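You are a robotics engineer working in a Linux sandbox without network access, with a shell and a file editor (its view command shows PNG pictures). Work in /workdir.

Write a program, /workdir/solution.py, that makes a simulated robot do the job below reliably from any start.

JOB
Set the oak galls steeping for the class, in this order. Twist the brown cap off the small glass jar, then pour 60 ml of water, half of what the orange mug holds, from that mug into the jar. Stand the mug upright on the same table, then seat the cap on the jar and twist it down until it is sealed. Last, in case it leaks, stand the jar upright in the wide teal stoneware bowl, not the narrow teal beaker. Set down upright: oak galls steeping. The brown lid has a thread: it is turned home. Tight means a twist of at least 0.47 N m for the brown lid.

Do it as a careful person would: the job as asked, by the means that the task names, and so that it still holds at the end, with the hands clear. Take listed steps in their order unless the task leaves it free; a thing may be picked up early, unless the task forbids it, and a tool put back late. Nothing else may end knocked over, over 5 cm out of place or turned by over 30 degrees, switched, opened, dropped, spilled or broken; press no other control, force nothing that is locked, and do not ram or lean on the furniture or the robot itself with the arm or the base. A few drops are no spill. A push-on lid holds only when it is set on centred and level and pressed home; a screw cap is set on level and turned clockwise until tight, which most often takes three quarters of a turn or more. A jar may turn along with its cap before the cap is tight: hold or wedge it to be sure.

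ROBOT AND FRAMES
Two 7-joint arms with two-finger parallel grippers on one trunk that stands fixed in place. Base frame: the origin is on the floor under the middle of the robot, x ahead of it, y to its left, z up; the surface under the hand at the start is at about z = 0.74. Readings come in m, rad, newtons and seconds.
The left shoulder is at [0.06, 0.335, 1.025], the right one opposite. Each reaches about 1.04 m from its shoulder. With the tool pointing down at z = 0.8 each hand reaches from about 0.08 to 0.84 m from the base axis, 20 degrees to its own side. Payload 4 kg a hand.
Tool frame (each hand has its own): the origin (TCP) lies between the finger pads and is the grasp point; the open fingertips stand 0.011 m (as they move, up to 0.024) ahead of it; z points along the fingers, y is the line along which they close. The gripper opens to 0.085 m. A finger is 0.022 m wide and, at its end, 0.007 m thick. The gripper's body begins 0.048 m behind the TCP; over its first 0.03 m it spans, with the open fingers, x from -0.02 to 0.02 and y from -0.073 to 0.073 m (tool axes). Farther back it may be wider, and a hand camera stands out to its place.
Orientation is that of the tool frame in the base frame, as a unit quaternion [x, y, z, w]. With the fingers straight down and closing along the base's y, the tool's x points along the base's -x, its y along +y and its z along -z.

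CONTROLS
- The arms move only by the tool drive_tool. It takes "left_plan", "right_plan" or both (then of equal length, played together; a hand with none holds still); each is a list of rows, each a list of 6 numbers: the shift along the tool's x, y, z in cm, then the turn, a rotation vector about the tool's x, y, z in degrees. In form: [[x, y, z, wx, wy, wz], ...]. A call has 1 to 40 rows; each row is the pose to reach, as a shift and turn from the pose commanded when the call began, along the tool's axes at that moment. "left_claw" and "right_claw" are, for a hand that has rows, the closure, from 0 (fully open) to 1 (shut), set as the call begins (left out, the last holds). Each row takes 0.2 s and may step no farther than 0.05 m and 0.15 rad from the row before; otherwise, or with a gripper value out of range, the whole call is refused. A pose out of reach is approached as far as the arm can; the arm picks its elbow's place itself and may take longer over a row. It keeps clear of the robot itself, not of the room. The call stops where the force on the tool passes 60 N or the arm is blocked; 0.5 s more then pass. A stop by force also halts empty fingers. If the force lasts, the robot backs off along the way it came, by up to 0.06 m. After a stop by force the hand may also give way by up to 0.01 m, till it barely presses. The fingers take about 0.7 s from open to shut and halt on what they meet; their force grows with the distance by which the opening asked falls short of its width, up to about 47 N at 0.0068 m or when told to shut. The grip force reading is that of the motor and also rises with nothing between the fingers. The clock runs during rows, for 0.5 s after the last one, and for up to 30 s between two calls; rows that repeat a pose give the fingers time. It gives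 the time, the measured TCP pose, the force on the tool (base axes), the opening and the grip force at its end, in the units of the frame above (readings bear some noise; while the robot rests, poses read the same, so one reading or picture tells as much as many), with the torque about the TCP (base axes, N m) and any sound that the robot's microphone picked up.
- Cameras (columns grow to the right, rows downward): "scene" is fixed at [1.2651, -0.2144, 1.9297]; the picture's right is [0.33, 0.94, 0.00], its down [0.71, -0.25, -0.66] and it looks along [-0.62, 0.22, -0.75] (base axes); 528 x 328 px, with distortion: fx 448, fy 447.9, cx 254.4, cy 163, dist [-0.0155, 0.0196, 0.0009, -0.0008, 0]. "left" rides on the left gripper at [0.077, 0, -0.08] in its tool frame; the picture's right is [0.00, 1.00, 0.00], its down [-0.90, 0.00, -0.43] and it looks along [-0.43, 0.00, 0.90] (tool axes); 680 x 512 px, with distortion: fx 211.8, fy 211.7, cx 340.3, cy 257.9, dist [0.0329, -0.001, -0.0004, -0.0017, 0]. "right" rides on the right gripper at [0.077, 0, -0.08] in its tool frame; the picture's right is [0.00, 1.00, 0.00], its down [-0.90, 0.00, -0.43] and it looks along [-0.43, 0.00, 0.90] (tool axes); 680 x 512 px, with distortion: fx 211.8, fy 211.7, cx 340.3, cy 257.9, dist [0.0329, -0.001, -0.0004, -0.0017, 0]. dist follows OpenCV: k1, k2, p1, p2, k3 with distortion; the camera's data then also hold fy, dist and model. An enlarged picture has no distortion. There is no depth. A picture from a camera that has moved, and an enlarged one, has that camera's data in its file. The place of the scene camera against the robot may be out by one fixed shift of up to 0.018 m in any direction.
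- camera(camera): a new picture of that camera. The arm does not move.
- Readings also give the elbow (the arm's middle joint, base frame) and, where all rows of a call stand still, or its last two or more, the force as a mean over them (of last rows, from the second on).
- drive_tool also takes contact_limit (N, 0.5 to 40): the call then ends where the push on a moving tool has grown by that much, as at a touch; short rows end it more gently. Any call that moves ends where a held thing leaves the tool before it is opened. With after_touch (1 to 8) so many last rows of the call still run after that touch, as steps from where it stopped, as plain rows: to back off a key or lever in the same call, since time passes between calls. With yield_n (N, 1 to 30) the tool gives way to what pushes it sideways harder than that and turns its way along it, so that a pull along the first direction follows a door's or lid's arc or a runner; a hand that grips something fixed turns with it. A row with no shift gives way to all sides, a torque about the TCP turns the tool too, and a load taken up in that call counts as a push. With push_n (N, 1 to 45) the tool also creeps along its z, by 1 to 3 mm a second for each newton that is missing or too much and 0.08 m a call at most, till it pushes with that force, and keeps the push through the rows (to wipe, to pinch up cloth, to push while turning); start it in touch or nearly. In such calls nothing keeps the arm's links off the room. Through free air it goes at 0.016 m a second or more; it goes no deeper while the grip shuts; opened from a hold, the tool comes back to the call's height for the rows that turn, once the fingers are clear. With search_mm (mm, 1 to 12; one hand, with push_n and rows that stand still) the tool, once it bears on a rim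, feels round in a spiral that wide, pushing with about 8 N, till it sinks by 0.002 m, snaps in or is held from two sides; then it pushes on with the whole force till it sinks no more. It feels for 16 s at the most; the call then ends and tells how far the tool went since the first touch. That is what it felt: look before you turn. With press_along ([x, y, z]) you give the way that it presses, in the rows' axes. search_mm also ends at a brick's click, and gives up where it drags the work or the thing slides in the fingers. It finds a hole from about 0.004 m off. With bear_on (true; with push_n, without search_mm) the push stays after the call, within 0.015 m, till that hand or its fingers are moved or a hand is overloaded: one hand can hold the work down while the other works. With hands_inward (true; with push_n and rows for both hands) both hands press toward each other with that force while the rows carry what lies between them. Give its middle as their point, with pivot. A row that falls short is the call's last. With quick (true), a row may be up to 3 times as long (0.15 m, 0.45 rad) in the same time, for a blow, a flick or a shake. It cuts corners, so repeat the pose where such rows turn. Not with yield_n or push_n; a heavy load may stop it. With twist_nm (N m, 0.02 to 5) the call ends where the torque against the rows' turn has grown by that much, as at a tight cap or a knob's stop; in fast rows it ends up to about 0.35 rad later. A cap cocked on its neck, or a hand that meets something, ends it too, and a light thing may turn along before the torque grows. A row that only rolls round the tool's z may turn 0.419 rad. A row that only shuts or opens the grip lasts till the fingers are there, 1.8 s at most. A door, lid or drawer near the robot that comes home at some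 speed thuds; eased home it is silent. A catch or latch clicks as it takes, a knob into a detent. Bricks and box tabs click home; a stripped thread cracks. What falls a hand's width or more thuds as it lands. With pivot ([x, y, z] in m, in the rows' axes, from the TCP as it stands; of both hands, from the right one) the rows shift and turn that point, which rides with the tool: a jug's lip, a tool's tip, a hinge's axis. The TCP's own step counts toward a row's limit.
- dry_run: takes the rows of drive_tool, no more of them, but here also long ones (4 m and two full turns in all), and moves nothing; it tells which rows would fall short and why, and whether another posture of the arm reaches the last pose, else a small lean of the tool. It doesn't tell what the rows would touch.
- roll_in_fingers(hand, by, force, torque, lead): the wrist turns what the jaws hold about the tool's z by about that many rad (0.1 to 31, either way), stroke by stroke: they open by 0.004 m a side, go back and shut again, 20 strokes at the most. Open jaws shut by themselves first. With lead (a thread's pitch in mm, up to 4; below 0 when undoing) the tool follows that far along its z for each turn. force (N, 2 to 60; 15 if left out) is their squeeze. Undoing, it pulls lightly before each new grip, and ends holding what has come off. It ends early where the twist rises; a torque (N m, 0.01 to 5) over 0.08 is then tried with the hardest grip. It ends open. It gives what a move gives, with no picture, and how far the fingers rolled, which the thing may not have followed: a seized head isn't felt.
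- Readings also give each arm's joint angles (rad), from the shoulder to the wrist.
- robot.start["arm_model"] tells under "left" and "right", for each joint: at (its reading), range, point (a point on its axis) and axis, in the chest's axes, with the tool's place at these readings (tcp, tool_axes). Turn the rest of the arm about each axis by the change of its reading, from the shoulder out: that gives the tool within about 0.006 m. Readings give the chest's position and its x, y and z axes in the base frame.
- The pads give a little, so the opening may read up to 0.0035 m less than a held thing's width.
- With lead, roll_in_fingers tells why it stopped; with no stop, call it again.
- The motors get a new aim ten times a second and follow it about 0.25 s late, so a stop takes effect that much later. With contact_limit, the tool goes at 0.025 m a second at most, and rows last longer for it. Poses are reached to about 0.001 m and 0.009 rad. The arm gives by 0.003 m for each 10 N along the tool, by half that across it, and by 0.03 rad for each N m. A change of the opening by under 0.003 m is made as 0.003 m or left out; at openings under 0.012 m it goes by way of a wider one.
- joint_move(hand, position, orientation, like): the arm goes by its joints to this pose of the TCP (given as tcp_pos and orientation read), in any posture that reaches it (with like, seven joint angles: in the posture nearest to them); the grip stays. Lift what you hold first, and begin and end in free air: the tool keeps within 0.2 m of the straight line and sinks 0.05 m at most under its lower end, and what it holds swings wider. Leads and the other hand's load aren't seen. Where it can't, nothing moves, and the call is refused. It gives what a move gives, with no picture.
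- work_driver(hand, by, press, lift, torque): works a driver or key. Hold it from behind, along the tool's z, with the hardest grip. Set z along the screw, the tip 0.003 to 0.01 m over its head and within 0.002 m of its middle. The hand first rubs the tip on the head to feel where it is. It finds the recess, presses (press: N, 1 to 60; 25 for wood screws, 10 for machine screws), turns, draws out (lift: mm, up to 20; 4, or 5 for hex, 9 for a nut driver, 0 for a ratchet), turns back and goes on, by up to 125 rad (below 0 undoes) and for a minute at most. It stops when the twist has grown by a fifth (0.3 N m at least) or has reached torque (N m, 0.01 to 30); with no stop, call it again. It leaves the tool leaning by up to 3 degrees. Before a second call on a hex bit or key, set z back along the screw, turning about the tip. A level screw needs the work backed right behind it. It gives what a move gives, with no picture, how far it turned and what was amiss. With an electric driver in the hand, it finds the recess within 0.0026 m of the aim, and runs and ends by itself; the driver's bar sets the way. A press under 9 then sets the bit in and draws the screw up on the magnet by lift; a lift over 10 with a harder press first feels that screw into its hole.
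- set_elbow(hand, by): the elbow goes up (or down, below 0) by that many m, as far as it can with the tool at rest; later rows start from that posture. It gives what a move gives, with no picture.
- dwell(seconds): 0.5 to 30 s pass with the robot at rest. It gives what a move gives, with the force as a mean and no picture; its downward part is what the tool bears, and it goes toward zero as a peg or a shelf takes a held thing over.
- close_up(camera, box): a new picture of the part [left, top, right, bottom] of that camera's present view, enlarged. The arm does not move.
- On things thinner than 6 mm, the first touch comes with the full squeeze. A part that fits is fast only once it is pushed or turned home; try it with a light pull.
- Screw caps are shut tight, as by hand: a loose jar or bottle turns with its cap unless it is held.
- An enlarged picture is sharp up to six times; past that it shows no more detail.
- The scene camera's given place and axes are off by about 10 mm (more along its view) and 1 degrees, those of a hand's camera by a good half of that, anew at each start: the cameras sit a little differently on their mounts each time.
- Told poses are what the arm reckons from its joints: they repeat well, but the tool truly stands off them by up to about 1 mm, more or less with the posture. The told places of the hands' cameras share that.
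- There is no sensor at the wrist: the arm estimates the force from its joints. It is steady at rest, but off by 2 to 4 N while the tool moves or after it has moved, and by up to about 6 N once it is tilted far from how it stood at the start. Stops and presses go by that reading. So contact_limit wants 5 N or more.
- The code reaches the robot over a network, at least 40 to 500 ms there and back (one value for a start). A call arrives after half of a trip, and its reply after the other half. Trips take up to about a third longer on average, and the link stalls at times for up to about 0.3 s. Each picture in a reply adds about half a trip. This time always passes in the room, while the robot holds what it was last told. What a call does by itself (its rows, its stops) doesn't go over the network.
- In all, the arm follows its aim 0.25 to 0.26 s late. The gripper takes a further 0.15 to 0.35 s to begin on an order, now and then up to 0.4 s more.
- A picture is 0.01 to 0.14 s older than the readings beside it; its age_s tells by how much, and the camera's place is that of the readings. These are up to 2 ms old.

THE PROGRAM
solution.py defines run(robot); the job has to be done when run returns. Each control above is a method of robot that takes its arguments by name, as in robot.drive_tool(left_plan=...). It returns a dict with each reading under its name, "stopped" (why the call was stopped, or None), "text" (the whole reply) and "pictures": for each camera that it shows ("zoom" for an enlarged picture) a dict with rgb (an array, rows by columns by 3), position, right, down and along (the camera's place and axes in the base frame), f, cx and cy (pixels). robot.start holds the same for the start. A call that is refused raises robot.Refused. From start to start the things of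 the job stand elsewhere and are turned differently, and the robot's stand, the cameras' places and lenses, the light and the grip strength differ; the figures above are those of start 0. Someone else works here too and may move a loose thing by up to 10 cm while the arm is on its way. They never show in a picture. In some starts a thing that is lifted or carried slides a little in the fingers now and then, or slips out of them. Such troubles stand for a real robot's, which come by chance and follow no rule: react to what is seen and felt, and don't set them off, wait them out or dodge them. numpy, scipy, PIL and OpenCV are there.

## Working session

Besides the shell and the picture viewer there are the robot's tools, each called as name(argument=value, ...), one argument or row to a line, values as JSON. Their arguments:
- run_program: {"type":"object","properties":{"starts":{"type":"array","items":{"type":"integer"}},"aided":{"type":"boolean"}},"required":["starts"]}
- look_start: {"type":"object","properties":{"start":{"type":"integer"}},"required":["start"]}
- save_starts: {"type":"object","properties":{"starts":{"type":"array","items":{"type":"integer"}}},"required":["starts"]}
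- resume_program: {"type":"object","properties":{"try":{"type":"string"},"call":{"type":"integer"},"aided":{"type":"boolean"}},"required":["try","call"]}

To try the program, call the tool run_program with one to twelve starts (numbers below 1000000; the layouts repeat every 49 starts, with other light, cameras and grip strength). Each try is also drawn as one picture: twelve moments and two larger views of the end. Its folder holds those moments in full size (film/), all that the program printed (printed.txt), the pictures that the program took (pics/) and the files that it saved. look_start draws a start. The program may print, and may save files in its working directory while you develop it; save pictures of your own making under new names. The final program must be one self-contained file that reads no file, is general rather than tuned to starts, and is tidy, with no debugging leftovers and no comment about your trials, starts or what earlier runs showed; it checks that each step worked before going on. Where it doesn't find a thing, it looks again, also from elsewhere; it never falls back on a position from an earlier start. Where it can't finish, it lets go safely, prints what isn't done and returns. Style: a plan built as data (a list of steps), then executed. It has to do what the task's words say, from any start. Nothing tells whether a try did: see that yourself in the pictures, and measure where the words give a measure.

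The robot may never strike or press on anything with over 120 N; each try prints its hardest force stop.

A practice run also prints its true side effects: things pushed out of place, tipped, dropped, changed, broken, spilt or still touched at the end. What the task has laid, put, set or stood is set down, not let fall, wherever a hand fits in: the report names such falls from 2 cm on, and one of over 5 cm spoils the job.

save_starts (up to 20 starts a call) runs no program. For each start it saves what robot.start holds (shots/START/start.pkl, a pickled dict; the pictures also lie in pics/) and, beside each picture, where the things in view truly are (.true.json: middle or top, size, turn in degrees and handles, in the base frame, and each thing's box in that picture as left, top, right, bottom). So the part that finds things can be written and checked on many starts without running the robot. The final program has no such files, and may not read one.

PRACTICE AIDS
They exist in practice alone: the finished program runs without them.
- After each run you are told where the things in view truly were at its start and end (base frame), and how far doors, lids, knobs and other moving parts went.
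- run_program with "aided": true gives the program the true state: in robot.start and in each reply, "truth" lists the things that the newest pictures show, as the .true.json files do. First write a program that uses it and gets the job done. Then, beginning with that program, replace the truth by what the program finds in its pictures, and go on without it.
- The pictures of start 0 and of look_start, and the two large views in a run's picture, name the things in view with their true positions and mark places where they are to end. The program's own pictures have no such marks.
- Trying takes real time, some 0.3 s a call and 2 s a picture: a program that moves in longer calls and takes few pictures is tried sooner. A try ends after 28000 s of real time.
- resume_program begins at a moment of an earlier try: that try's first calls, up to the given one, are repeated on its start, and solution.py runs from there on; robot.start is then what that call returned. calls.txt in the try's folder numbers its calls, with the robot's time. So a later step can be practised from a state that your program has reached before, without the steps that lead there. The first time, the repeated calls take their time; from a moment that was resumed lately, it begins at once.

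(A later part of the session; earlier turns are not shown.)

```bash
cd /workdir; sed -n 330,640p dev/main.py
```

```text
def tilt_that_keeps(volume):
    """The tilt at which the mug holds just that volume."""
    x = np.linspace(-MUG_BORE, MUG_BORE, 400)
    strips = 2 * np.sqrt(MUG_BORE ** 2 - x ** 2) * (x[1] - x[0])

    def surplus(tilt):
        depths = MUG.rim_z - MUG_FLOOR_Z - (MUG_BORE - x) * np.tan(np.radians(tilt))
        return 1e6 * strips @ np.maximum(depths, 0) - volume

    return brentq(surplus, 0, 89)


def pouring_pose(grip, mug, jar, tilt, ahead=0):
    """The pose that tilts the gripped mug with its lip over the jar's mouth, as low as the hand clears the jar."""
    forward = heading(grip[3] - 90)
    lip_in_hand = turn_of(grip).inv().apply(at_height(mug + MUG.rim_radius * forward, MUG.rim_z) - grip[:3])
    lip = at_height(jar + (ahead - 0.002) * forward,
                    JAR_MOUTH_Z + np.interp(tilt, [0, 30, 45, 60, 74], [0.115, 0.095, 0.062, 0.037, 0.030]))
    stance = np.r_[lip, grip[3:5], tilt]
    stance[:3] -= turn_of(stance).apply(lip_in_hand)
    return stance


# ---------------------------------------------------------------- Moving

class Arm:
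    """One arm with its gripper and camera."""

    def __init__(self, robot, name, readings):
        self.robot, self.name, self.readings = robot, name, readings
        self.side = 1 if name == "left" else -1
        self.home = pose((0.40, 0.36 * self.side), 1.05, 130 * self.side)
        self.rough_yaw = 0
        self.mount_error = np.zeros(6)
        self.load = None
        self.first_view, self.first_pose = View(robot.start["pictures"][name]), self.pose

    def call(self, control, **arguments):
        reply = getattr(self.robot, control)(**arguments)
        self.readings.update(reply)
        return reply

    def reading(self, name):
        return np.array(self.readings[f"{self.name}_{name}"])

    @property
    def pose(self):
        yaw, tip, lean = Rotation.from_quat(self.reading("orientation")).as_euler("ZXY", degrees=True)
        return np.r_[self.reading("tcp_pos"), self.rough_yaw + wrap(yaw - self.rough_yaw), wrap(lean - 180), tip]

    def unwind(self):
        """Goes home with the elbow up and the wrist in the middle of its range, whatever the posture was."""
        posture = [0, 0.35, 0, 1.4, 0, 1.4, self.side * np.pi - np.radians(self.home[3])]
        self.call("joint_move", hand=self.name, position=self.home[:3].tolist(),
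                  orientation=turn_of(self.home).as_quat().tolist(), like=posture)
        self.rough_yaw = self.home[3]

    def play(self, poses, **options):
        """Drives through the poses; returns whether the arm got to their end without a stop."""
        for first in range(0, len(poses), 40):
            chunk, here, back = poses[first:first + 40], self.pose[:3], turn_of(self.pose).inv()
            rows = [[*100 * back.apply(p[:3] - here), *(back * turn_of(p)).as_rotvec(degrees=True)] for p in chunk]
            reply = self.call("drive_tool", **{f"{self.name}_plan": np.array(rows).tolist()}, **options)
            self.rough_yaw = chunk[len(chunk) // 2 if reply["stopped"] else -1][3]
            if reply["stopped"] or apart(self.pose, chunk[-1], 0.012, 4):
                return False
        return True

    def follow(self, poses, **options):
        if not self.play(poses, **options):
            raise Setback(f"the {self.name} arm stopped short ({self.readings['stopped'] or 'out of reach'})")

    def move(self, goal, step=0.04):
        self.follow(between(self.pose, goal, step))

    def feel(self, goal, step=0.005):
        """Moves slowly until the hand meets something; returns how far short of the goal that stopped it."""
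        return 0 if self.play(between(self.pose, goal, step), contact_limit=8) else norm((self.pose - goal)[:3])

    def approach(self, goal):
        """Moves to the goal through what should be free air, and withdraws if it is not."""
        start = self.pose
        if self.feel(goal) > 0.002:
            self.move(start, step=0.015)
            raise Setback(f"something is in the way of the {self.name} hand")

    def travel(self, goal):
        """Goes to a pose above the table by way of the free air over the work area."""
        stops = [self.pose, goal]
        if norm((goal - self.pose)[:2]) > 0.03 or abs(goal[3] - self.pose[3]) > 15:
            high = [raised(stop, max(0, SAFE_Z - stop[2])) for stop in stops]
            stops[1:1] = [high[0], *(np.r_[min(stop[0], 0.47), stop[1:]] for stop in high), high[1]]
        self.follow(through(stops, 0.02 if self.load else 0.04))

    def open_to(self, opening):
        claw = float(np.clip((0.0855 - opening) / 0.087, 0, 1))
        self.play([self.pose] * 2, **{f"{self.name}_claw": claw})

    def grip(self, thing):
        """Closes on the thing with full force, but only so far that the fingers would not shut without it."""
        self.open_to(thing.width - 0.012)
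        self.load = thing
        self.check_load()

    def holds(self, thing):
        return self.load is thing and abs(self.reading("grip_width") - thing.width) < 0.003

    def check_load(self):
        if not self.holds(self.load):
            raise Setback(f"the {self.name} hand has no proper hold on the {self.load.name}")

    def release(self):
        self.open_to(0.0855)
        self.load = None

    def twist(self, to_yaw, turn, **options):
        """Turns the hand about the vertical and follows the cap's thread; returns whether it got there."""
        change = to_yaw - self.pose[3]
        goal = self.pose + [0, 0, THREAD_PITCH * change / 360, change, 0, 0]
        return self.play(between(self.pose, goal, turn=turn), **options)

    def regrip_cap(self, yaw):
        self.open_to(CAP.width + 0.013)
        self.move(pose(self.pose[:2], self.pose[2], yaw))
        self.grip(CAP)

    def scan(self, offset):
        """Wide pictures of this arm's side of the table from several places and angles."""
        pictures, lean_kept = [], self.pose[4] if self.load else 0
        for x, y, z, yaw, lean in VIEWPOINTS:
            self.travel(pose((x - offset, (y + offset) * self.side), z + offset, yaw * self.side,
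                             lean_kept if self.load else lean))
            pictures.append(self.call("camera", camera=self.name)["pictures"][self.name])
        self.travel(pose(self.home[:2], *self.home[2:4], lean_kept))
        return pictures

    def close_up(self, thing, place, grip=None):
        """An enlarged view of the thing's rim. A held thing is shown as if the hand were still at its grip."""
        stance = self.pose if grip is None else grip
        outline = at_height(place + (thing.rim_radius + 0.055) * heading(np.arange(0, 360, 30)), thing.rim_z)
        pixels = self.first_view.carried(self.first_pose, stance).pixels(outline)
        box = np.clip([pixels.min(0), pixels.max(0)], 0, self.first_view.rgb.shape[1::-1]).astype(int)
        picture = self.call("close_up", camera=self.name, box=box.ravel().tolist())["pictures"]["zoom"]
        return View(picture, self.mount_error).carried(self.pose, stance)


# ---------------------------------------------------------------- The steps

class Job:
    """The steps of the job, and what is known about the table so far."""

    def __init__(self, robot):
        readings = dict(robot.start)
        self.left, self.right = Arm(robot, "left", readings), Arm(robot, "right", readings)
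        self.offsets = itertools.cycle([0, 0, 0.03, 0.05])
        self.place = {}
        self.jar = CAPPED_JAR
        self.handle = None
        self.water_at_first = None
        self.dosed = False

    # Looking

    def others(self, thing):
        return [(self.place[other.name], other.reach) for other in (MUG, BOWL, CAP, self.jar)
                if other.name != thing.name and other.name in self.place]

    def find(self, thing, views):
        place = spot(views, thing, [place for place, _ in self.others(thing)])
        if place is None:
            raise Setback(f"the {thing.name} is not to be seen")
        self.place[thing.name] = place
        if thing is MUG:
            self.handle = handle_heading(views, place)

    def glance(self, arm, thing):
        """Measures the thing from where the hand is; returns its place (None if it is not there) and the view."""
        view = arm.close_up(thing, self.place[thing.name])
        return locate(view, thing, self.place[thing.name], [place for place, _ in self.others(thing)]), view

    def confirm(self, arm, thing):
        """Checks that the thing has stayed in its place, and returns that place as seen now."""
        found, _ = self.glance(arm, thing)
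        if found is None or norm(found - self.place[thing.name]) > 0.006:
            raise Setback(f"the {thing.name} is no longer where it was")
        return found

    def inspect(self, arm, thing, viewpoint):
        """Measures the thing from viewpoint(), which follows its place, until two looks agree; returns the view."""
        self.make_way_for(arm)
        for _ in range(4):
            arm.travel(viewpoint())
            found, view = self.glance(arm, thing)
            if found is None:
                offset, arms = next(self.offsets), (arm, self.other_than(arm))
                self.find(thing, [View(picture, each.mount_error) for each in arms for picture in each.scan(offset)])
                continue
            agreed = norm(found - self.place[thing.name]) < 0.008
            self.place[thing.name] = found
            if thing is MUG:
                expected, self.handle = self.handle, handle_heading([view], found)
                agreed &= abs(wrap(self.handle - expected)) < 10
            if agreed:
                return view
        raise Setback(f"the looks at the {thing.name} do not agree")

    def survey(self):
        self.place, views = {}, []
        for arm in (self.left, self.right):
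            arm.unwind()
        for arm in (self.left, self.right):
            pictures = arm.scan(next(self.offsets))
            arm.mount_error = calibrate(pictures)
            views += [View(picture, arm.mount_error) for picture in pictures]
        for thing in (MUG, BOWL, self.jar):
            self.find(thing, views)

    # Carrying

    def other_than(self, arm):
        return self.left if arm is self.right else self.right

    def make_way_for(self, arm):
        other = self.other_than(arm)
        other.travel(other.home)

    def stances(self, arm, thing, goal):
        """The best poses to take the thing from above and to set it down at the goal; the mug turns to its heading."""
        start, others = self.place[thing.name], self.others(thing)
        if thing is MUG:
            turn = wrap(HANDLE_HEADING - self.handle)
            turns = [turn, turn - np.copysign(360, turn)]
        else:
            turns = range(-90, 91, 30)
        options = []
        for yaw, lean, turn in itertools.product(arm.side * np.arange(-30, 400, 10), (0, -20, 20), turns):
            pick, put = pose(start, thing.grip_z, yaw, lean), pose(goal, thing.grip_z, yaw + turn, lean)
            askew = abs(wrap(yaw - self.handle, 180)) if thing is MUG else 0
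            if askew <= 40 and all(in_reach(arm.side, raised(p, by)) for p in (pick, put) for by in (0, HOVER)):
                effort = abs(turn) / 500 + abs(lean) / 50 + askew / 200 + abs(yaw - arm.pose[3]) / 500
                options.append((crowding(pick, others) + crowding(put, others) + effort, pick, put))
        if not options:
            raise Setback(f"the {arm.name} arm cannot reach the {thing.name} or its goal")
        return min(options, key=lambda option: option[0])[1:]

    @contextmanager
    def carrying(self, arm, thing, goal):
        """Takes the thing from above and lets it go afterwards; after a setback it is first set down safely."""
        self.inspect(arm, thing, lambda: raised(self.stances(arm, thing, goal)[0], HOVER))
        pick, put = self.stances(arm, thing, goal)
        arm.travel(raised(pick, HOVER))
        arm.approach(pick)
        try:
            arm.grip(thing)
            yield pick, put
        except Setback:
            if arm.holds(thing) and arm.pose[2] > pick[2] + SKIM + 0.005:
                arm.travel(raised(pick, HOVER))
            if arm.holds(thing):
                arm.feel(raised(arm.pose, pick[2] - arm.pose[2]))
            raise
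        finally:
            self.place[thing.name] = arm.pose[:2]
            arm.release()
            arm.move(raised(arm.pose, thing.grip_z + HOVER - arm.pose[2]), step=0.02)

    def shift(self, arm, thing, goal):
        """Moves the thing to the goal: just clear of the table where there is a way, else over the other things."""
        with self.carrying(arm, thing, goal) as (pick, put):
            way = route(pick[:2], goal, thing.sweep, self.others(thing))
            if way is None:
                arm.move(raised(pick, HOVER), step=0.015)
                arm.check_load()
                arm.travel(raised(put, HOVER))
            else:
                yaws = np.interp([0, 0, 0.5, 1], [0, 1], [pick[3], put[3]])
                stops = [pose(xy, pick[2] + SKIM, yaw, pick[4]) for xy, yaw in zip(way, yaws)]
                arm.follow(through([pick, *stops], 0.015))
            arm.check_load()
            if arm.feel(put) > SAG:
                raise Setback(f"the {thing.name} met something on its way down")

    def stations(self):
        """Where jar and mug stand for the work: side by side in reach of both hands, and clear of the bowl."""
        for aside in np.arange(0, 0.15, 0.02):
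            stations = np.array([JAR_STATION, MUG_STATION]) + (0, aside)
            if norm(stations - self.place["bowl"], axis=1).min() > 0.16:
                break
        return stations

    def misplaced(self):
        """Those of mug and jar that, as far as is known, are not at their stations."""
        jar_station, mug_station = self.stations()
        turned = abs(wrap(self.handle - HANDLE_HEADING)) > 15 and not self.dosed
        mug_off = norm(self.place["mug"] - mug_station) > 0.02 or turned
        return [MUG] * bool(mug_off) + [self.jar] * bool(norm(self.place["jar"] - jar_station) > 0.015)

    def check_arranged(self):
        for thing in self.misplaced():
            raise Setback(f"the {thing.name} is not at its station")

    def arrange(self):
        """Brings mug and jar to their stations; the jar gives way first if it blocks the mug."""
        jar_station, mug_station = self.stations()
        mug, bowl = self.place["mug"], self.place["bowl"]
        jar_arm = self.right if self.jar is CAPPED_JAR else self.left

        def room(jar):
            return norm(jar - np.array([mug, mug_station, bowl]), axis=1).min()
```

```bash
cd /workdir; sed -n 640,1000p dev/main.py; cat dev/tail.py
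```

```text
        def lets_mug_by(jar):
            others = [(jar, self.jar.reach), (bowl, BOWL.reach)]
            return norm(jar - mug_station) > 0.125 and route(mug, mug_station, MUG.sweep, others)

        if MUG in self.misplaced():
            if not lets_mug_by(self.place["jar"]):
                spots = sorted([jar_station, *WORK_SPOTS], key=lambda spot: norm(spot - jar_station))
                good = (spot for spot in spots if room(spot) > 0.14 and lets_mug_by(spot))
                self.shift(jar_arm, self.jar, next(good, max(spots, key=room)))
            self.shift(self.left, MUG, mug_station)
            self.inspect_mug()
        if self.misplaced() == [self.jar]:
            self.shift(jar_arm, self.jar, jar_station)
        self.check_arranged()

    # Working at the stations

    def over_jar(self):
        return pose(self.place["jar"], CAPPED_JAR.grip_z + HOVER, CAP_YAW)

    def over_cap(self):
        return pose(self.place["cap"], CAP.grip_z + HOVER, CAP_YAW)

    def inspect_mug(self):
        return self.inspect(self.left, MUG, lambda: pose(self.place["mug"], MUG.grip_z + HOVER, HANDLE_HEADING - 90))

    def water(self):
        """The volume in the mug, as the middle one of readings from three sides."""
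        arm, views = self.left, [self.inspect_mug()]
        for yaw in arm.pose[3] + np.array([30, 60]):
            arm.travel(pose(arm.pose[:2], arm.pose[2], yaw))
            views.append(arm.close_up(MUG, self.place["mug"]))
        return np.median([water_in_mug(view, self.place["mug"]) for view in views])

    @contextmanager
    def beside(self, grip, gap):
        """Keeps the left hand ready, a gap behind a grip from the side, and withdraws it afterwards."""
        arm, ready = self.left, backed(grip, gap)
        upright = pose(ready[:2], 0.96, ready[3])
        arm.travel(upright)
        arm.move(raised(ready, 0.12))
        try:
            arm.approach(ready)
            yield
        finally:
            if arm.load:
                arm.release()
            if arm.pose[2] < ready[2] + 0.01:
                arm.move(ready, step=0.01)
            arm.move(raised(ready, 0.12), step=0.03)
            arm.move(upright)

    @contextmanager
    def jar_held(self):
        """Holds the jar's body with the left hand. The right hand starts above it and ends empty and clear."""
        self.inspect(self.right, self.jar, self.over_jar)
        self.check_arranged()
        self.make_way_for(self.left)
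        grip = backed(pose(self.place["jar"], 0.779, 270, -60), 0.008)
        with self.beside(grip, 0.05):
            try:
                self.right.travel(self.over_jar())
                self.confirm(self.right, self.jar)
                self.left.approach(grip)
                self.left.grip(OPEN_JAR)
                self.place["jar"] = self.confirm(self.right, self.jar)
                yield
            finally:
                if self.jar is OPEN_JAR and self.right.load:
                    self.lay_cap_down()
                self.right.release()
                self.right.travel(self.right.home)

    def cap_place(self):
        """The spot to the right of the jar that is as near to it as leaves room for the hand."""
        def cost(spot):
            room = min(norm(spot - place) - reach for place, reach in self.others(CAP))
            return 5 * max(0, 0.11 - room) + norm(spot - self.place["jar"])

        return min((spot for spot in WORK_SPOTS if spot[1] < -0.05), key=cost)

    def carry_cap(self, place, z):
        """Takes the cap over jar and bowl to that place and height; returns whether it is still in the fingers."""
        arm, clear_z = self.right, CAP_SEAT_Z + 0.028
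        stops = [arm.pose, *(pose(xy, clear_z, CAP_YAW) for xy in (arm.pose[:2], place)), pose(place, z, CAP_YAW)]
        return arm.holds(CAP) and arm.play(through(stops, 0.02)) and arm.holds(CAP)

    def lay_cap_down(self):
        self.place["cap"] = self.cap_place()
        if self.carry_cap(self.place["cap"], CAP.grip_z + SKIM):
            self.right.feel(pose(self.place["cap"], CAP.grip_z - 0.001, CAP_YAW))

    def unscrew(self):
        """With the jar held and the right hand around the cap: twists the cap off and lifts it."""
        arm = self.right
        for _ in range(5):
            arm.regrip_cap(CAP_YAW - STROKE)
            if not arm.twist(CAP_YAW, turn=7):
                raise Setback("the cap does not turn")
        seat = arm.pose
        stuck = arm.feel(raised(seat, 0.026)) > 0.002
        arm.check_load()
        if stuck:
            arm.move(seat, step=0.005)
            raise Setback("the cap has not come free")
        self.jar = OPEN_JAR

    def uncap(self):
        if self.jar is CAPPED_JAR:
            self.arrange()
            with self.jar_held():
                self.right.approach(raised(self.over_jar(), -HOVER))
                self.unscrew()
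        self.inspect(self.right, CAP, self.over_cap)

    def unhook(self, grip):
        """Lets the mug go and draws the finger out of its handle, lower down each time that the mug comes along."""
        arm = self.left
        arm.release()
        for lower in (0, 0.003, 0.006, 0.009):
            arm.feel(raised(grip, -lower))
            arm.move(backed(raised(grip, -lower), MUG_GAP), step=0.01)
            found, _ = self.glance(arm, MUG)
            if found is not None and norm(found - arm.pose[:2]) > 0.8 * MUG_GAP:
                return

    def pour_once(self, water, keep):
        """Takes the mug with one finger through its handle, pours all but `keep` and stands it where it stood."""
        mug, jar, arm = self.place["mug"], self.place["jar"], self.left
        grip = backed(pose(mug, 0.793, self.handle - 90, 75), 0.003)
        brink = tilt_that_keeps(water) - 5

        def tilts(start, end, step, ahead=0):
            count = int(np.ceil(abs(end - start) / step)) + 1
            return [pouring_pose(grip, mug, jar, tilt, ahead) for tilt in np.linspace(start, end, count)[1:]]

        def check_hold(rim, tolerance):
            arm.check_load()
            found = locate(arm.close_up(MUG, mug, grip), MUG._replace(edges=[ANY_CHANGE]), mug, [])
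            if found is None or norm(found - rim) > tolerance:
                raise Setback("the mug is out of place in the fingers")
            return found

        self.right.travel(pose(jar + (-0.04, -0.22), 0.98, -15))
        with self.beside(grip, MUG_GAP):
            self.confirm(arm, MUG)
            self.confirm(self.right, OPEN_JAR)
            arm.approach(grip)
            try:
                arm.grip(MUG)
                last_drop, rim = tilt_that_keeps(keep) + OVERTILT + arm.pose[5], check_hold(mug, 0.012)
                arm.move(raised(grip, 0.12), step=0.015)
                arm.check_load()
                arm.move(pouring_pose(grip, mug, jar, 0), step=0.015)
                check_hold(rim, 0.006)
                arm.follow(tilts(0, brink, 3))
                check_hold(rim, 0.006)
                self.confirm(self.right, OPEN_JAR)
                flow = tilts(brink, last_drop, 4)
                arm.follow(flow + flow[-1:] * 3 + tilts(last_drop, brink - 12, 8, ahead=0.01))
            finally:
                if arm.pose[5] > 3:
                    arm.play(tilts(arm.pose[5], 0, 3))
                if norm((arm.pose - grip)[:2]) > 0.005:
                    arm.play(between(arm.pose, raised(grip, 0.12), step=0.015))
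                arm.feel(raised(grip, -0.001))
                self.unhook(grip)

    def pour(self):
        for _ in range(5):
            water = self.water()
            self.water_at_first = self.water_at_first or water
            poured = self.water_at_first - water
            if poured >= DOSE - DOSE_TOLERANCE:
                self.dosed = True
                print(f"Poured {poured:.0f} ml of {self.water_at_first:.0f} ml, by the level in the mug.")
                return
            self.inspect(self.right, self.jar, self.over_jar)
            if self.misplaced():
                self.arrange()
            else:
                self.pour_once(water, keep=max(5, self.water_at_first - DOSE))
        raise Setback("the jar has not had its dose yet")

    def seat_cap(self):
        """Takes the cap from the table and lowers it onto the neck, where it must rest on the start of the thread."""
        arm = self.right
        arm.travel(self.over_cap())
        arm.approach(pose(self.confirm(arm, CAP), CAP.grip_z, CAP_YAW))
        del self.place["cap"]
        arm.grip(CAP)
        seat = pose(self.place["jar"], CAP_SEAT_Z, CAP_YAW)
        if not self.carry_cap(self.place["jar"], CAP_SEAT_Z + 0.022):
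            raise Setback("the cap has not reached the jar")
        arm.feel(raised(seat, -0.008), step=0.002)
        if arm.pose[2] > seat[2] + 0.004:
            arm.play([arm.pose] * 2, push_n=8, search_mm=5)
        if abs(arm.pose[2] - seat[2]) > 0.004 or not arm.holds(CAP):
            raise Setback("the cap does not settle on the neck")
        arm.move(raised(arm.pose, -0.001))
        self.jar = CAPPED_JAR

    def screw_down(self):
        """Turns the cap clockwise, stroke by stroke, until it resists; returns how far it turned."""
        arm, turned = self.right, 0
        for _ in range(7):
            free = arm.twist(CAP_YAW - STROKE, turn=2.6, twist_nm=SEALING_TORQUE)
            turned += CAP_YAW - arm.pose[3]
            if not free:
                return turned
            arm.regrip_cap(CAP_YAW)
        raise Setback("the cap does not get tight")

    def seal(self):
        """Seats the cap and tightens it until a fresh grip no longer turns it."""
        arm = self.right
        self.arrange()
        if self.jar is OPEN_JAR:
            self.inspect(arm, CAP, self.over_cap)
            if norm(self.place["cap"] - self.cap_place()) > 0.03:
                self.shift(arm, CAP, self.cap_place())
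                self.inspect(arm, CAP, self.over_cap)
        with self.jar_held():
            if self.jar is OPEN_JAR:
                self.seat_cap()
                if self.screw_down() < 150:
                    self.unscrew()
                    raise Setback("the cap jammed on its thread")
            else:
                arm.approach(raised(self.over_jar(), -HOVER))
            for _ in range(3):
                arm.regrip_cap(CAP_YAW)
                if self.screw_down() < 20:
                    self.left.check_load()
                    return
            raise Setback("the cap does not stay tight")

    def stand_in_bowl(self):
        arm, floor_z = self.right, CAPPED_JAR.grip_z + BOWL_FLOOR
        if norm(self.place["jar"] - self.place["bowl"]) > 0.02:
            with self.carrying(arm, CAPPED_JAR, self.place["bowl"]) as (pick, put):
                arm.move(raised(pick, HOVER), step=0.015)
                arm.check_load()
                self.inspect(arm, BOWL, lambda: pose(self.place["bowl"], floor_z + HOVER, *put[3:5]))
                arm.check_load()
                arm.move(pose(self.place["bowl"], floor_z + HOVER, *put[3:5]))
                if arm.feel(pose(self.place["bowl"], floor_z - 0.002, *put[3:5])) > SAG:
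                    raise Setback("the jar met something on its way into the bowl")
                arm.check_load()
        standing = CAPPED_JAR._replace(rim_z=CAPPED_JAR.rim_z + BOWL_FLOOR)
        found = locate(arm.close_up(standing, self.place["bowl"]), standing, self.place["bowl"], [])
        if found is None or norm(found - self.place["bowl"]) > 0.015:
            raise Setback("the jar is not seen standing in the bowl")

    def clear_hands(self):
        for arm in (self.left, self.right):
            arm.travel(arm.home)


# ---------------------------------------------------------------- The plan

Step = namedtuple("Step", "what action tries")
PLAN = [
    Step("find the jar, the mug and the bowl", Job.survey, 3),
    Step("set mug and jar side by side", Job.arrange, 8),
    Step("twist the cap off the jar", Job.uncap, 4),
    Step("pour 60 ml into the jar and stand the mug upright", Job.pour, 8),
    Step("seat the cap and twist it tight", Job.seal, 5),
    Step("stand the jar in the bowl", Job.stand_in_bowl, 5),
]
WITHDRAWAL = Step("take the hands clear", Job.clear_hands, 3)


def succeeds(step, job, refusal):
    for _ in range(step.tries):
        try:
            step.action(job)
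            return True
        except (Setback, refusal) as trouble:
            print(f"Setback in '{step.what}': {trouble}")
    return False


def run(robot):
    job = Job(robot)
    remaining = list(itertools.dropwhile(lambda step: succeeds(step, job, robot.Refused), PLAN))
    if not succeeds(WITHDRAWAL, job, robot.Refused):
        remaining.append(WITHDRAWAL)
    if remaining:
        print("Not done: " + "; ".join(step.what for step in remaining) + ".")
    else:
        print("The oak galls are steeping.")


# ======== dev harness (not part of the final program)
import pickle as _pk, traceback as _tb, time as _time
_LOG=open('log.txt','w')
np.set_printoptions(precision=4,suppress=True,linewidth=250)
def log(*a): _LOG.write(' '.join(str(x) for x in a)+'\n'); _LOG.flush()
_print=print
def print(*a): log('##',*a); _print(*[str(x)[:110] for x in a])
TR={}; _N=[0]; _GL=[]; _SV=[]
def _truth(n):
    if n=='mug' and 'mug' in TR: return np.array(TR['mug']['centre'][:2])-0.018*heading(TR['mug']['yaw'])
    k={'jar':'oak gall jar','bowl':'stoneware bowl','cap':'brown lid'}.get(n)
    return np.array(TR[k]['centre'][:2]) if k in TR else np.full(2,np.nan)
class _Proxy:
    def __init__(s,r): s.r=r; s.start=r.start; s.Refused=r.Refused; s.up(r.start)
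    def up(s,rep):
        for t in rep.get('truth') or []: TR[t['name']]=t
    def __getattr__(s,name):
        def f(**k):
            _N[0]+=1
            rep=getattr(s.r,name)(**k); s.up(rep)
            if name in('drive_tool','joint_move'):
                h='left' if 'left_plan' in k or k.get('hand')=='left' else 'right'
                o={a:(len(b) if 'plan' in a else round(b,2) if isinstance(b,float) else b) for a,b in k.items() if a not in('position','orientation','like')}
                y,t,l=Rotation.from_quat(rep[h+'_orientation']).as_euler('ZXY',degrees=True)
                snd=[x for x in rep['text'].split('\n') if 'sound' in x or 'heard' in x or 'fall short' in x or 'fell short' in x]
                log(f"{_N[0]} t{rep['time']:.0f}",o,rep[h+'_tcp_pos'],f"y{y:.1f} l{wrap(l-180):.1f} t{t:.1f} F{rep[h+'_contact_force']} Mz{rep[h+'_moment'][2]} w{rep[h+'_grip_width']} q{np.round(rep[h+'_joint angles'],2).tolist()}",rep['stopped'] or '',*snd)
            return rep
        return f
_bp=best_place
def best_place(evidence,places,taken):
    r=_bp(evidence,places,taken); e=evidence.copy()
    for o in taken: e[norm(places-o,axis=-1)<0.06]=0
    e[(places-CLUTTER_CORNER).min(-1)>=0.05]=0
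    b=np.unravel_index(e.argmax(),e.shape); top=e[b]; e[norm(places-places[b],axis=-1)<0.015]=0
    log(f"   evidence {top:.2f} next {e.max():.2f} at {places[b]}"); return r
_loc=locate
def locate(view,thing,near,taken):
    r=_loc(view,thing,near,taken); t=_truth(thing.name)
    log(f"   LOC {_N[0]} {'held' if thing.name=='mug' and len(thing.edges)==1 else thing.name} z{thing.rim_z} ->",r,'err',None if r is None else np.round((r-t)*1000,1),'moved',None if r is None else np.round((r-near)*1000,1))
    _GL.append(dict(n=_N[0],thing=tuple(thing),near=near,truth=t,found=r,origin=view.origin,axes=view.axes,focal=view.focal,centre=view.centre,png=cv2.imencode('.png',np.uint8(view.rgb))[1]))
    return r
_hh=handle_heading
def handle_heading(v,c):
    r=_hh(v,c); log('   handle',r,'true',TR.get('mug',{}).get('yaw')); return r
_wm=water_in_mug
def water_in_mug(v,c):
    r=_wm(v,c); log('   water %.1f'%r); return r
_cal=calibrate
def calibrate(p):
    r=_cal(p); log('   cal',np.round(r*1000,1)); _SV.append(dict(cal=r,truth=dict(TR),pics=[{**q,'rgb':cv2.imencode('.png',q['rgb'])[1]} for q in p])); return r
def _wrapstep(s):
    def f(job):
        log('== STEP',s.what); t=_time.process_time()
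        try: s.action(job)
        finally: log('   cpu %.1f'%(_time.process_time()-t),{k:(v['centre'],v['yaw'],v['tilt']) for k,v in TR.items() if k in('mug','oak gall jar','brown lid','stoneware bowl')})
    return s._replace(action=f)
PLAN=[_wrapstep(s) for s in PLAN]
_run=run
def run(robot):
    try: _run(_Proxy(robot))
    except Exception: log(_tb.format_exc()); raise
    finally: _pk.dump(_GL,open('looks.pkl','wb')); _pk.dump(_SV,open('survey.pkl','wb'))
def resumed(robot):
    st=dict(robot.start); st.update(robot.dwell(seconds=0.5)); st['pictures']={n:robot.camera(camera=n)['pictures'][n] for n in('left','right')}; robot.start=st
```

```bash
cd /workdir; ls runs | tail -15; cat dev/sm.sh; for s in 6 37 27 32; do echo "--- $s"; grep -n -B4 -A3 -i "left the\|leaves\|slip" runs/044_start$s/log.txt | cut -c1-260 | head -40; done
```

```text
043_start5
043_start6
043_start7
044_start16
044_start20
044_start22
044_start23
044_start24
044_start26
044_start27
044_start32
044_start37
044_start4
044_start6
044_start8
#!/bin/bash
# sm.sh run [pattern]: short view of a log
sed -E 's/ q\[[^]]*\]//; s/the force on the tool changed by as much as was asked.*/TOUCH/; s/the torque grew by the amount asked.*/TORQUE/' /workdir/runs/$1/log.txt | grep -E "${2:-.}" | cut -c1-${3:-190}
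--- 6
214-   LOC 175 jar z0.8405 -> [0.4605 0.0485] err [ 0.5 -0.5] moved [-1.6 -0.1]
215-176 t419 {'right_plan': 1} [0.4611, 0.0485, 0.9594] y-119.9 l0.1 t-0.1 F[0.4, 0.4, 0.8] Mz-0.13 w0.0853 q[0.42, 0.74, -0.68, 1.22, 0.45, 1.34, -0.02] 
216-177 t424 {'right_plan': 23, 'contact_limit': 8} [0.46, 0.0488, 0.8481] y-119.9 l0.1 t-0.1 F[0.1, 0.2, 1.1] Mz0.07 w0.0853 q[0.43, 0.85, -0.61, 1.38, 0.51, 1.07, -0.08] 
217-178 t426 {'right_plan': 2, 'right_claw': 0.44} [0.4603, 0.0485, 0.8486] y-120.3 l0.1 t-0.1 F[0.6, 0.9, 2.3] Mz0.08 w0.0588 q[0.43, 0.85, -0.61, 1.38, 0.51, 1.07, -0.09] 
218:179 t427 {'right_plan': 8} [0.4597, 0.0482, 0.9077] y-120.3 l0.1 t0.1 F[0.1, -0.2, -0.2] Mz-0.22 w0.0473 q[0.42, 0.78, -0.64, 1.31, 0.46, 1.2, -0.04] stopped in row 5 (right hand): the held thing left the tool; the commanded pose is now the measured one
219-180 t429 {'right_plan': 2, 'right_claw': 0.0} [0.4596, 0.0485, 0.9073] y-120.3 l0.1 t-0.1 F[0.9, 0.2, 0.2] Mz-0.2 w0.0853 q[0.43, 0.78, -0.64, 1.31, 0.46, 1.2, -0.04] 
220-181 t430 {'right_plan': 3} [0.4596, 0.0485, 0.9594] y-120.3 l0.1 t-0.1 F[1.2, 0.1, 0.9] Mz-0.19 w0.0853 q[0.43, 0.73, -0.65, 1.22, 0.43, 1.32, -0.01] 
221-   cpu 0.4 {'oak gall jar': ([0.463, 0.05, 0.789], -78.0, 0), 'mug': ([0.301, 0.11, 0.787], 145.0, 0), 'stoneware bowl': ([0.383, -0.254, 0.786], 12.0, 0), 'brown lid': ([0.463, 0.05, 0.834], 158.0, 0)}
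222:## Setback in 'stand the jar in the bowl': the right arm stopped short (stopped in row 5 (right hand): the held thing left the tool; the commanded pose is now the measured one)
223-== STEP stand the jar in the bowl
224-   evidence 0.87 next 0.38 at [0.4637 0.0492]
225-   LOC 182 jar z0.8405 -> [0.4631 0.0497] err [ 0.1 -0.3] moved [3.4 1.5]
--- 37
360-   evidence 0.85 next 0.43 at [0.457  0.0502]
361-   LOC 280 jar z0.8405 -> [0.4574 0.0496] err [ 0.4 -0.4] moved [-1.6 -1.6]
362-281 t620 {'right_plan': 22, 'contact_limit': 8} [0.4571, 0.0497, 0.8482] y-120.0 l-0.3 t-0.0 F[1.0, -0.8, 2.1] Mz0.15 w0.0851 q[0.38, 0.89, -0.75, 1.38, 0.63, 1.12, -0.17] 
363-282 t621 {'right_plan': 2, 'right_claw': 0.44} [0.4569, 0.0499, 0.8484] y-120.0 l-0.3 t-0.0 F[0.0, -0.7, 2.4] Mz0.1 w0.0588 q[0.38, 0.89, -0.75, 1.38, 0.63, 1.12, -0.17] 
364:283 t623 {'right_plan': 8} [0.4566, 0.049, 0.907] y-120.1 l0.2 t0.1 F[1.0, -1.0, -1.0] Mz-0.06 w0.0473 q[0.36, 0.82, -0.8, 1.32, 0.59, 1.24, -0.14] stopped in row 5 (right hand): the held thing left the tool; the commanded pose is now the measured one
365-284 t624 {'right_plan': 2, 'right_claw': 0.0} [0.4565, 0.0494, 0.9071] y-120.1 l0.2 t0.1 F[0.8, -1.1, -1.0] Mz-0.05 w0.0851 q[0.36, 0.82, -0.8, 1.32, 0.59, 1.24, -0.14] 
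366-285 t626 {'right_plan': 3} [0.4563, 0.0487, 0.9586] y-120.1 l0.3 t0.2 F[1.3, -1.0, -0.4] Mz-0.02 w0.0851 q[0.36, 0.77, -0.82, 1.24, 0.55, 1.35, -0.1] 
367-   cpu 0.3 {'oak gall jar': ([0.457, 0.052, 0.789], -76.0, 0), 'mug': ([0.3, 0.117, 0.787], 141.0, 0), 'stoneware bowl': ([0.319, -0.311, 0.786], -11.0, 0), 'brown lid': ([0.457, 0.052, 0.834], 159.0, 0)}
368:## Setback in 'stand the jar in the bowl': the right arm stopped short (stopped in row 5 (right hand): the held thing left the tool; the commanded pose is now the measured one)
369-== STEP stand the jar in the bowl
370-   evidence 0.86 next 0.43 at [0.4576 0.052 ]
371-   LOC 286 jar z0.8405 -> [0.4573 0.0521] err [0.3 0.1] moved [0.7 3.1]
--- 27
215-   evidence 0.89 next 0.41 at [0.4561 0.0516]
216-   LOC 177 jar z0.8405 -> [0.4561 0.0519] err [ 0.1 -1.1] moved [-1.   0.2]
217-178 t430 {'right_plan': 22, 'contact_limit': 8} [0.4574, 0.0516, 0.8493] y-119.8 l0.0 t-0.3 F[-2.2, 0.1, -1.3] Mz0.24 w0.0851 q[0.52, 0.81, -0.45, 1.38, 0.37, 1.03, 0.02] 
218-179 t432 {'right_plan': 2, 'right_claw': 0.44} [0.4571, 0.0516, 0.8498] y-119.8 l0.1 t0.1 F[-0.5, 0.5, -0.5] Mz0.15 w0.0591 q[0.52, 0.81, -0.45, 1.39, 0.37, 1.03, 0.01] 
219:180 t434 {'right_plan': 8} [0.4552, 0.0518, 0.9586] y-119.7 l0.1 t0.2 F[0.3, 0.1, -2.9] Mz0.0 w0.0473 q[0.5, 0.69, -0.51, 1.23, 0.33, 1.3, 0.05] stopped in row 8 (right hand): the held thing left the tool; the commanded pose is now the measured one
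220-181 t436 {'right_plan': 2, 'right_claw': 0.0} [0.4552, 0.0517, 0.9587] y-119.7 l0.1 t0.1 F[0.7, 0.2, -3.3] Mz-0.03 w0.0851 q[0.5, 0.69, -0.51, 1.23, 0.33, 1.3, 0.05] 
221-182 t436 {'right_plan': 1} [0.4552, 0.0517, 0.9587] y-119.7 l0.1 t0.1 F[0.7, 0.2, -3.2] Mz-0.04 w0.0851 q[0.5, 0.69, -0.51, 1.23, 0.33, 1.3, 0.05] 
222-   cpu 0.3 {'oak gall jar': ([0.44, 0.058, 0.789], -35.0, 0), 'mug': ([0.298, 0.114, 0.787], 148.0, 0), 'stoneware bowl': ([0.387, -0.295, 0.786], -161.0, 0), 'brown lid': ([0.44, 0.058, 0.834], -154.0, 0)}
223:## Setback in 'stand the jar in the bowl': the right arm stopped short (stopped in row 8 (right hand): the held thing left the tool; the commanded pose is now the measured one)
224-== STEP stand the jar in the bowl
225-   evidence 0.86 next 0.37 at [0.4402 0.0568]
226-   LOC 183 jar z0.8405 -> [0.4406 0.0565] err [ 0.6 -1.5] moved [-14.6   4.7]
--- 32
26-   LOC 26 jar z0.8405 -> [0.3387 0.1238] err [-0.3 -1.2] moved [-1.3 -0.2]
27-27 t74 {'right_plan': 1} [0.3388, 0.1243, 0.9578] y-120.3 l-0.1 t0.2 F[-1.2, -0.5, 0.0] Mz0.05 w0.0852 q[0.74, 0.66, -0.52, 1.3, 0.32, 1.27, -0.22] 
28-28 t79 {'right_plan': 22, 'contact_limit': 8} [0.3382, 0.1235, 0.8483] y-119.6 l0.1 t-0.2 F[-1.9, 0.4, 0.7] Mz-0.03 w0.0852 q[0.74, 0.78, -0.49, 1.46, 0.4, 1.0, -0.27] 
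29-29 t81 {'right_plan': 2, 'right_claw': 0.44} [0.3382, 0.1235, 0.8491] y-119.7 l0.1 t-0.2 F[-1.4, -0.1, 0.9] Mz-0.06 w0.0583 q[0.74, 0.78, -0.49, 1.46, 0.4, 1.0, -0.27] 
30:30 t83 {'right_plan': 12} [0.3696, 0.1053, 0.8659] y-119.7 l0.1 t-0.2 F[-0.1, 0.0, -0.5] Mz0.0 w0.0473 q[0.67, 0.76, -0.5, 1.44, 0.39, 1.04, -0.19] stopped in row 5 (right hand): the held thing left the tool; the commanded pose is now the measured one
31-31 t84 {'right_plan': 2, 'right_claw': 0.0} [0.3695, 0.1054, 0.8661] y-119.7 l0.1 t-0.2 F[0.0, 0.0, -0.3] Mz0.01 w0.0852 q[0.67, 0.76, -0.5, 1.44, 0.39, 1.04, -0.19] 
32-32 t86 {'right_plan': 5} [0.3695, 0.1051, 0.9592] y-119.7 l0.2 t-0.1 F[-1.7, -0.9, -1.8] Mz-0.12 w0.0852 q[0.66, 0.66, -0.53, 1.3, 0.33, 1.27, -0.14] 
33-   cpu 0.4 {'oak gall jar': ([0.333, 0.13, 0.789], -19.0, 0), 'mug': ([0.317, 0.0, 0.787], 34.0, 0), 'stoneware bowl': ([0.691, -0.281, 0.786], 129.0, 0), 'brown lid': ([0.333, 0.13, 0.834], -19.0, 0)}
34:## Setback in 'set mug and jar side by side': the right arm stopped short (stopped in row 5 (right hand): the held thing left the tool; the commanded pose is now the measured one)
35-== STEP set mug and jar side by side
36-   evidence 0.88 next 0.36 at [0.3336 0.1283]
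37-   LOC 33 jar z0.8405 -> [0.3331 0.1289] err [ 0.1 -1.1] moved [-36.5  23.6]
--
39-   evidence 0.96 next 0.38 at [0.3331 0.1289]
40-   LOC 35 jar z0.8405 -> [0.3329 0.1289] err [-0.1 -1.1] moved [-0.2  0. ]
41-36 t93 {'right_plan': 22, 'contact_limit': 8} [0.3327, 0.1288, 0.8478] y-120.0 l-0.1 t-0.2 F[-1.3, -1.1, -0.2] Mz0.04 w0.0852 q[0.77, 0.78, -0.47, 1.46, 0.38, 1.0, -0.28] 
42-37 t95 {'right_plan': 2, 'right_claw': 0.44} [0.3327, 0.1288, 0.8478] y-120.0 l-0.1 t-0.2 F[-1.5, -1.3, 0.3] Mz0.04 w0.0583 q[0.77, 0.78, -0.47, 1.46, 0.38, 1.0, -0.28] 
43:38 t96 {'right_plan': 12} [0.3782, 0.1005, 0.8672] y-120.0 l0.1 t0.1 F[-1.2, -0.7, -0.7] Mz-0.02 w0.0473 q[0.65, 0.76, -0.5, 1.43, 0.39, 1.04, -0.18] stopped in row 6 (right hand): the held thing left the tool; the commanded pose is now the measured one
44-39 t98 {'right_plan': 2, 'right_claw': 0.0} [0.3781, 0.1005, 0.867] y-120.0 l0.1 t0.1 F[-1.2, -1.0, -0.7] Mz-0.02 w0.0852 q[0.66, 0.76, -0.5, 1.43, 0.39, 1.04, -0.18] 
45-40 t100 {'right_plan': 5} [0.3785, 0.1001, 0.9596] y-120.0 l0.1 t0.1 F[-1.7, 0.4, -1.1] Mz-0.05 w0.0852 q[0.65, 0.66, -0.52, 1.29, 0.33, 1.27, -0.13] 
46-   cpu 0.6 {'oak gall jar': ([0.345, 0.121, 0.789], -21.0, 0), 'mug': ([0.317, 0.0, 0.787], 34.0, 0), 'stoneware bowl': ([0.691, -0.281, 0.786], 129.0, 0), 'brown lid': ([0.345, 0.121, 0.834], -21.0, 0)}
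47:## Setback in 'set mug and jar side by side': the right arm stopped short (stopped in row 6 (right hand): the held thing left the tool; the commanded pose is now the measured one)
48-== STEP set mug and jar side by side
49-   evidence 0.89 next 0.37 at [0.3452 0.1195]
50-   LOC 41 jar z0.8405 -> [0.3447 0.1197] err [-0.3 -1.3] moved [-33.5  19.2]
```

```bash
cd /workdir; ls runs/044_start27 runs/044_start27/film; cat shots/0/pics/000_scene.true.json | head -80
```

```text
runs/044_start27:
calls.txt
film
film.png
log.txt
looks.pkl
pics
printed.txt
solution.py
survey.pkl

runs/044_start27/film:
00_0s.png
01_27s.png
02_57s.png
03_76s.png
04_100s.png
05_131s.png
06_171s.png
07_213s.png
08_264s.png
09_314s.png
10_389s.png
11_462s.png
{"time_s": 0.0, "things": [{"name": "oak gall jar", "centre": [0.309, -0.022, 0.789], "size": [0.07, 0.07, 0.098], "yaw": -60.0, "tilt": 0, "foot_top_z": [0.74, 0.838], "box": [193, 164, 216, 188]}, {"name": "mug", "centre": [0.402, 0.128, 0.787], "size": [0.116, 0.078, 0.095], "yaw": 113.0, "tilt": 0, "foot_top_z": [0.74, 0.835], "handles": [[0.381, 0.178, 0.795]], "box": [241, 164, 271, 200]}, {"name": "far class table", "top": [0.85, 0.225, 0.74], "size": [1.1, 1.23], "yaw": 180.0}, {"name": "stoneware bowl", "centre": [0.525, -0.185, 0.786], "size": [0.14, 0.133, 0.091], "yaw": -90.0, "tilt": 0, "foot_top_z": [0.74, 0.831], "box": [144, 211, 194, 261]}, {"name": "brown lid", "centre": [0.309, -0.022, 0.834], "size": [0.06, 0.059, 0.015], "yaw": -60.0, "tilt": 0, "foot_top_z": [0.826, 0.841], "box": [194, 154, 214, 171]}]}
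```

```bash
cd /workdir; sed -n 170,182p runs/044_start6/calls.txt | cut -c1-200; cat dev/xs.py | head -40; cat dev/xp.sh
```

```text
170 406.2 s drive_tool
171 407.8 s drive_tool
172 410.2 s drive_tool
173 415.0 s drive_tool
174 418.0 s drive_tool
175 418.1 s close_up
176 419.2 s drive_tool
177 424.4 s drive_tool
178 426.0 s drive_tool
179 427.4 s drive_tool
180 429.0 s drive_tool
181 430.2 s drive_tool
182 430.4 s close_up

def _run(robot):
    resumed(robot); job=Job(robot); arm=job.right; arm.rough_yaw=-40; arm.load=CAP
    arm.move(raised(arm.pose,0.004))
    arm.move(arm.pose+[P['dx'],P['dy'],0,0,0,0])
    arm.feel(raised(arm.pose,-0.02),step=0.002)
    r=arm.call('drive_tool',right_plan=[[0]*6]*2,push_n=P['push'],search_mm=P['mm']); print(r['text'][:100]); log(r['text'])
    log(arm.pose)
    arm.move(raised(arm.pose,-0.0))
    print(job.screw_down())
#!/bin/bash
CAL="[[1.2,-6.5,2.1,1.9,2.5,-1.8],[-5.8,1.5,7.5,-0.4,-0.3,-4.8]]"; cd /workdir; (cat dev/main.py dev/tail.py dev/xp.py; echo "CAL=$CAL"; echo "P=$1") > solution.py
```

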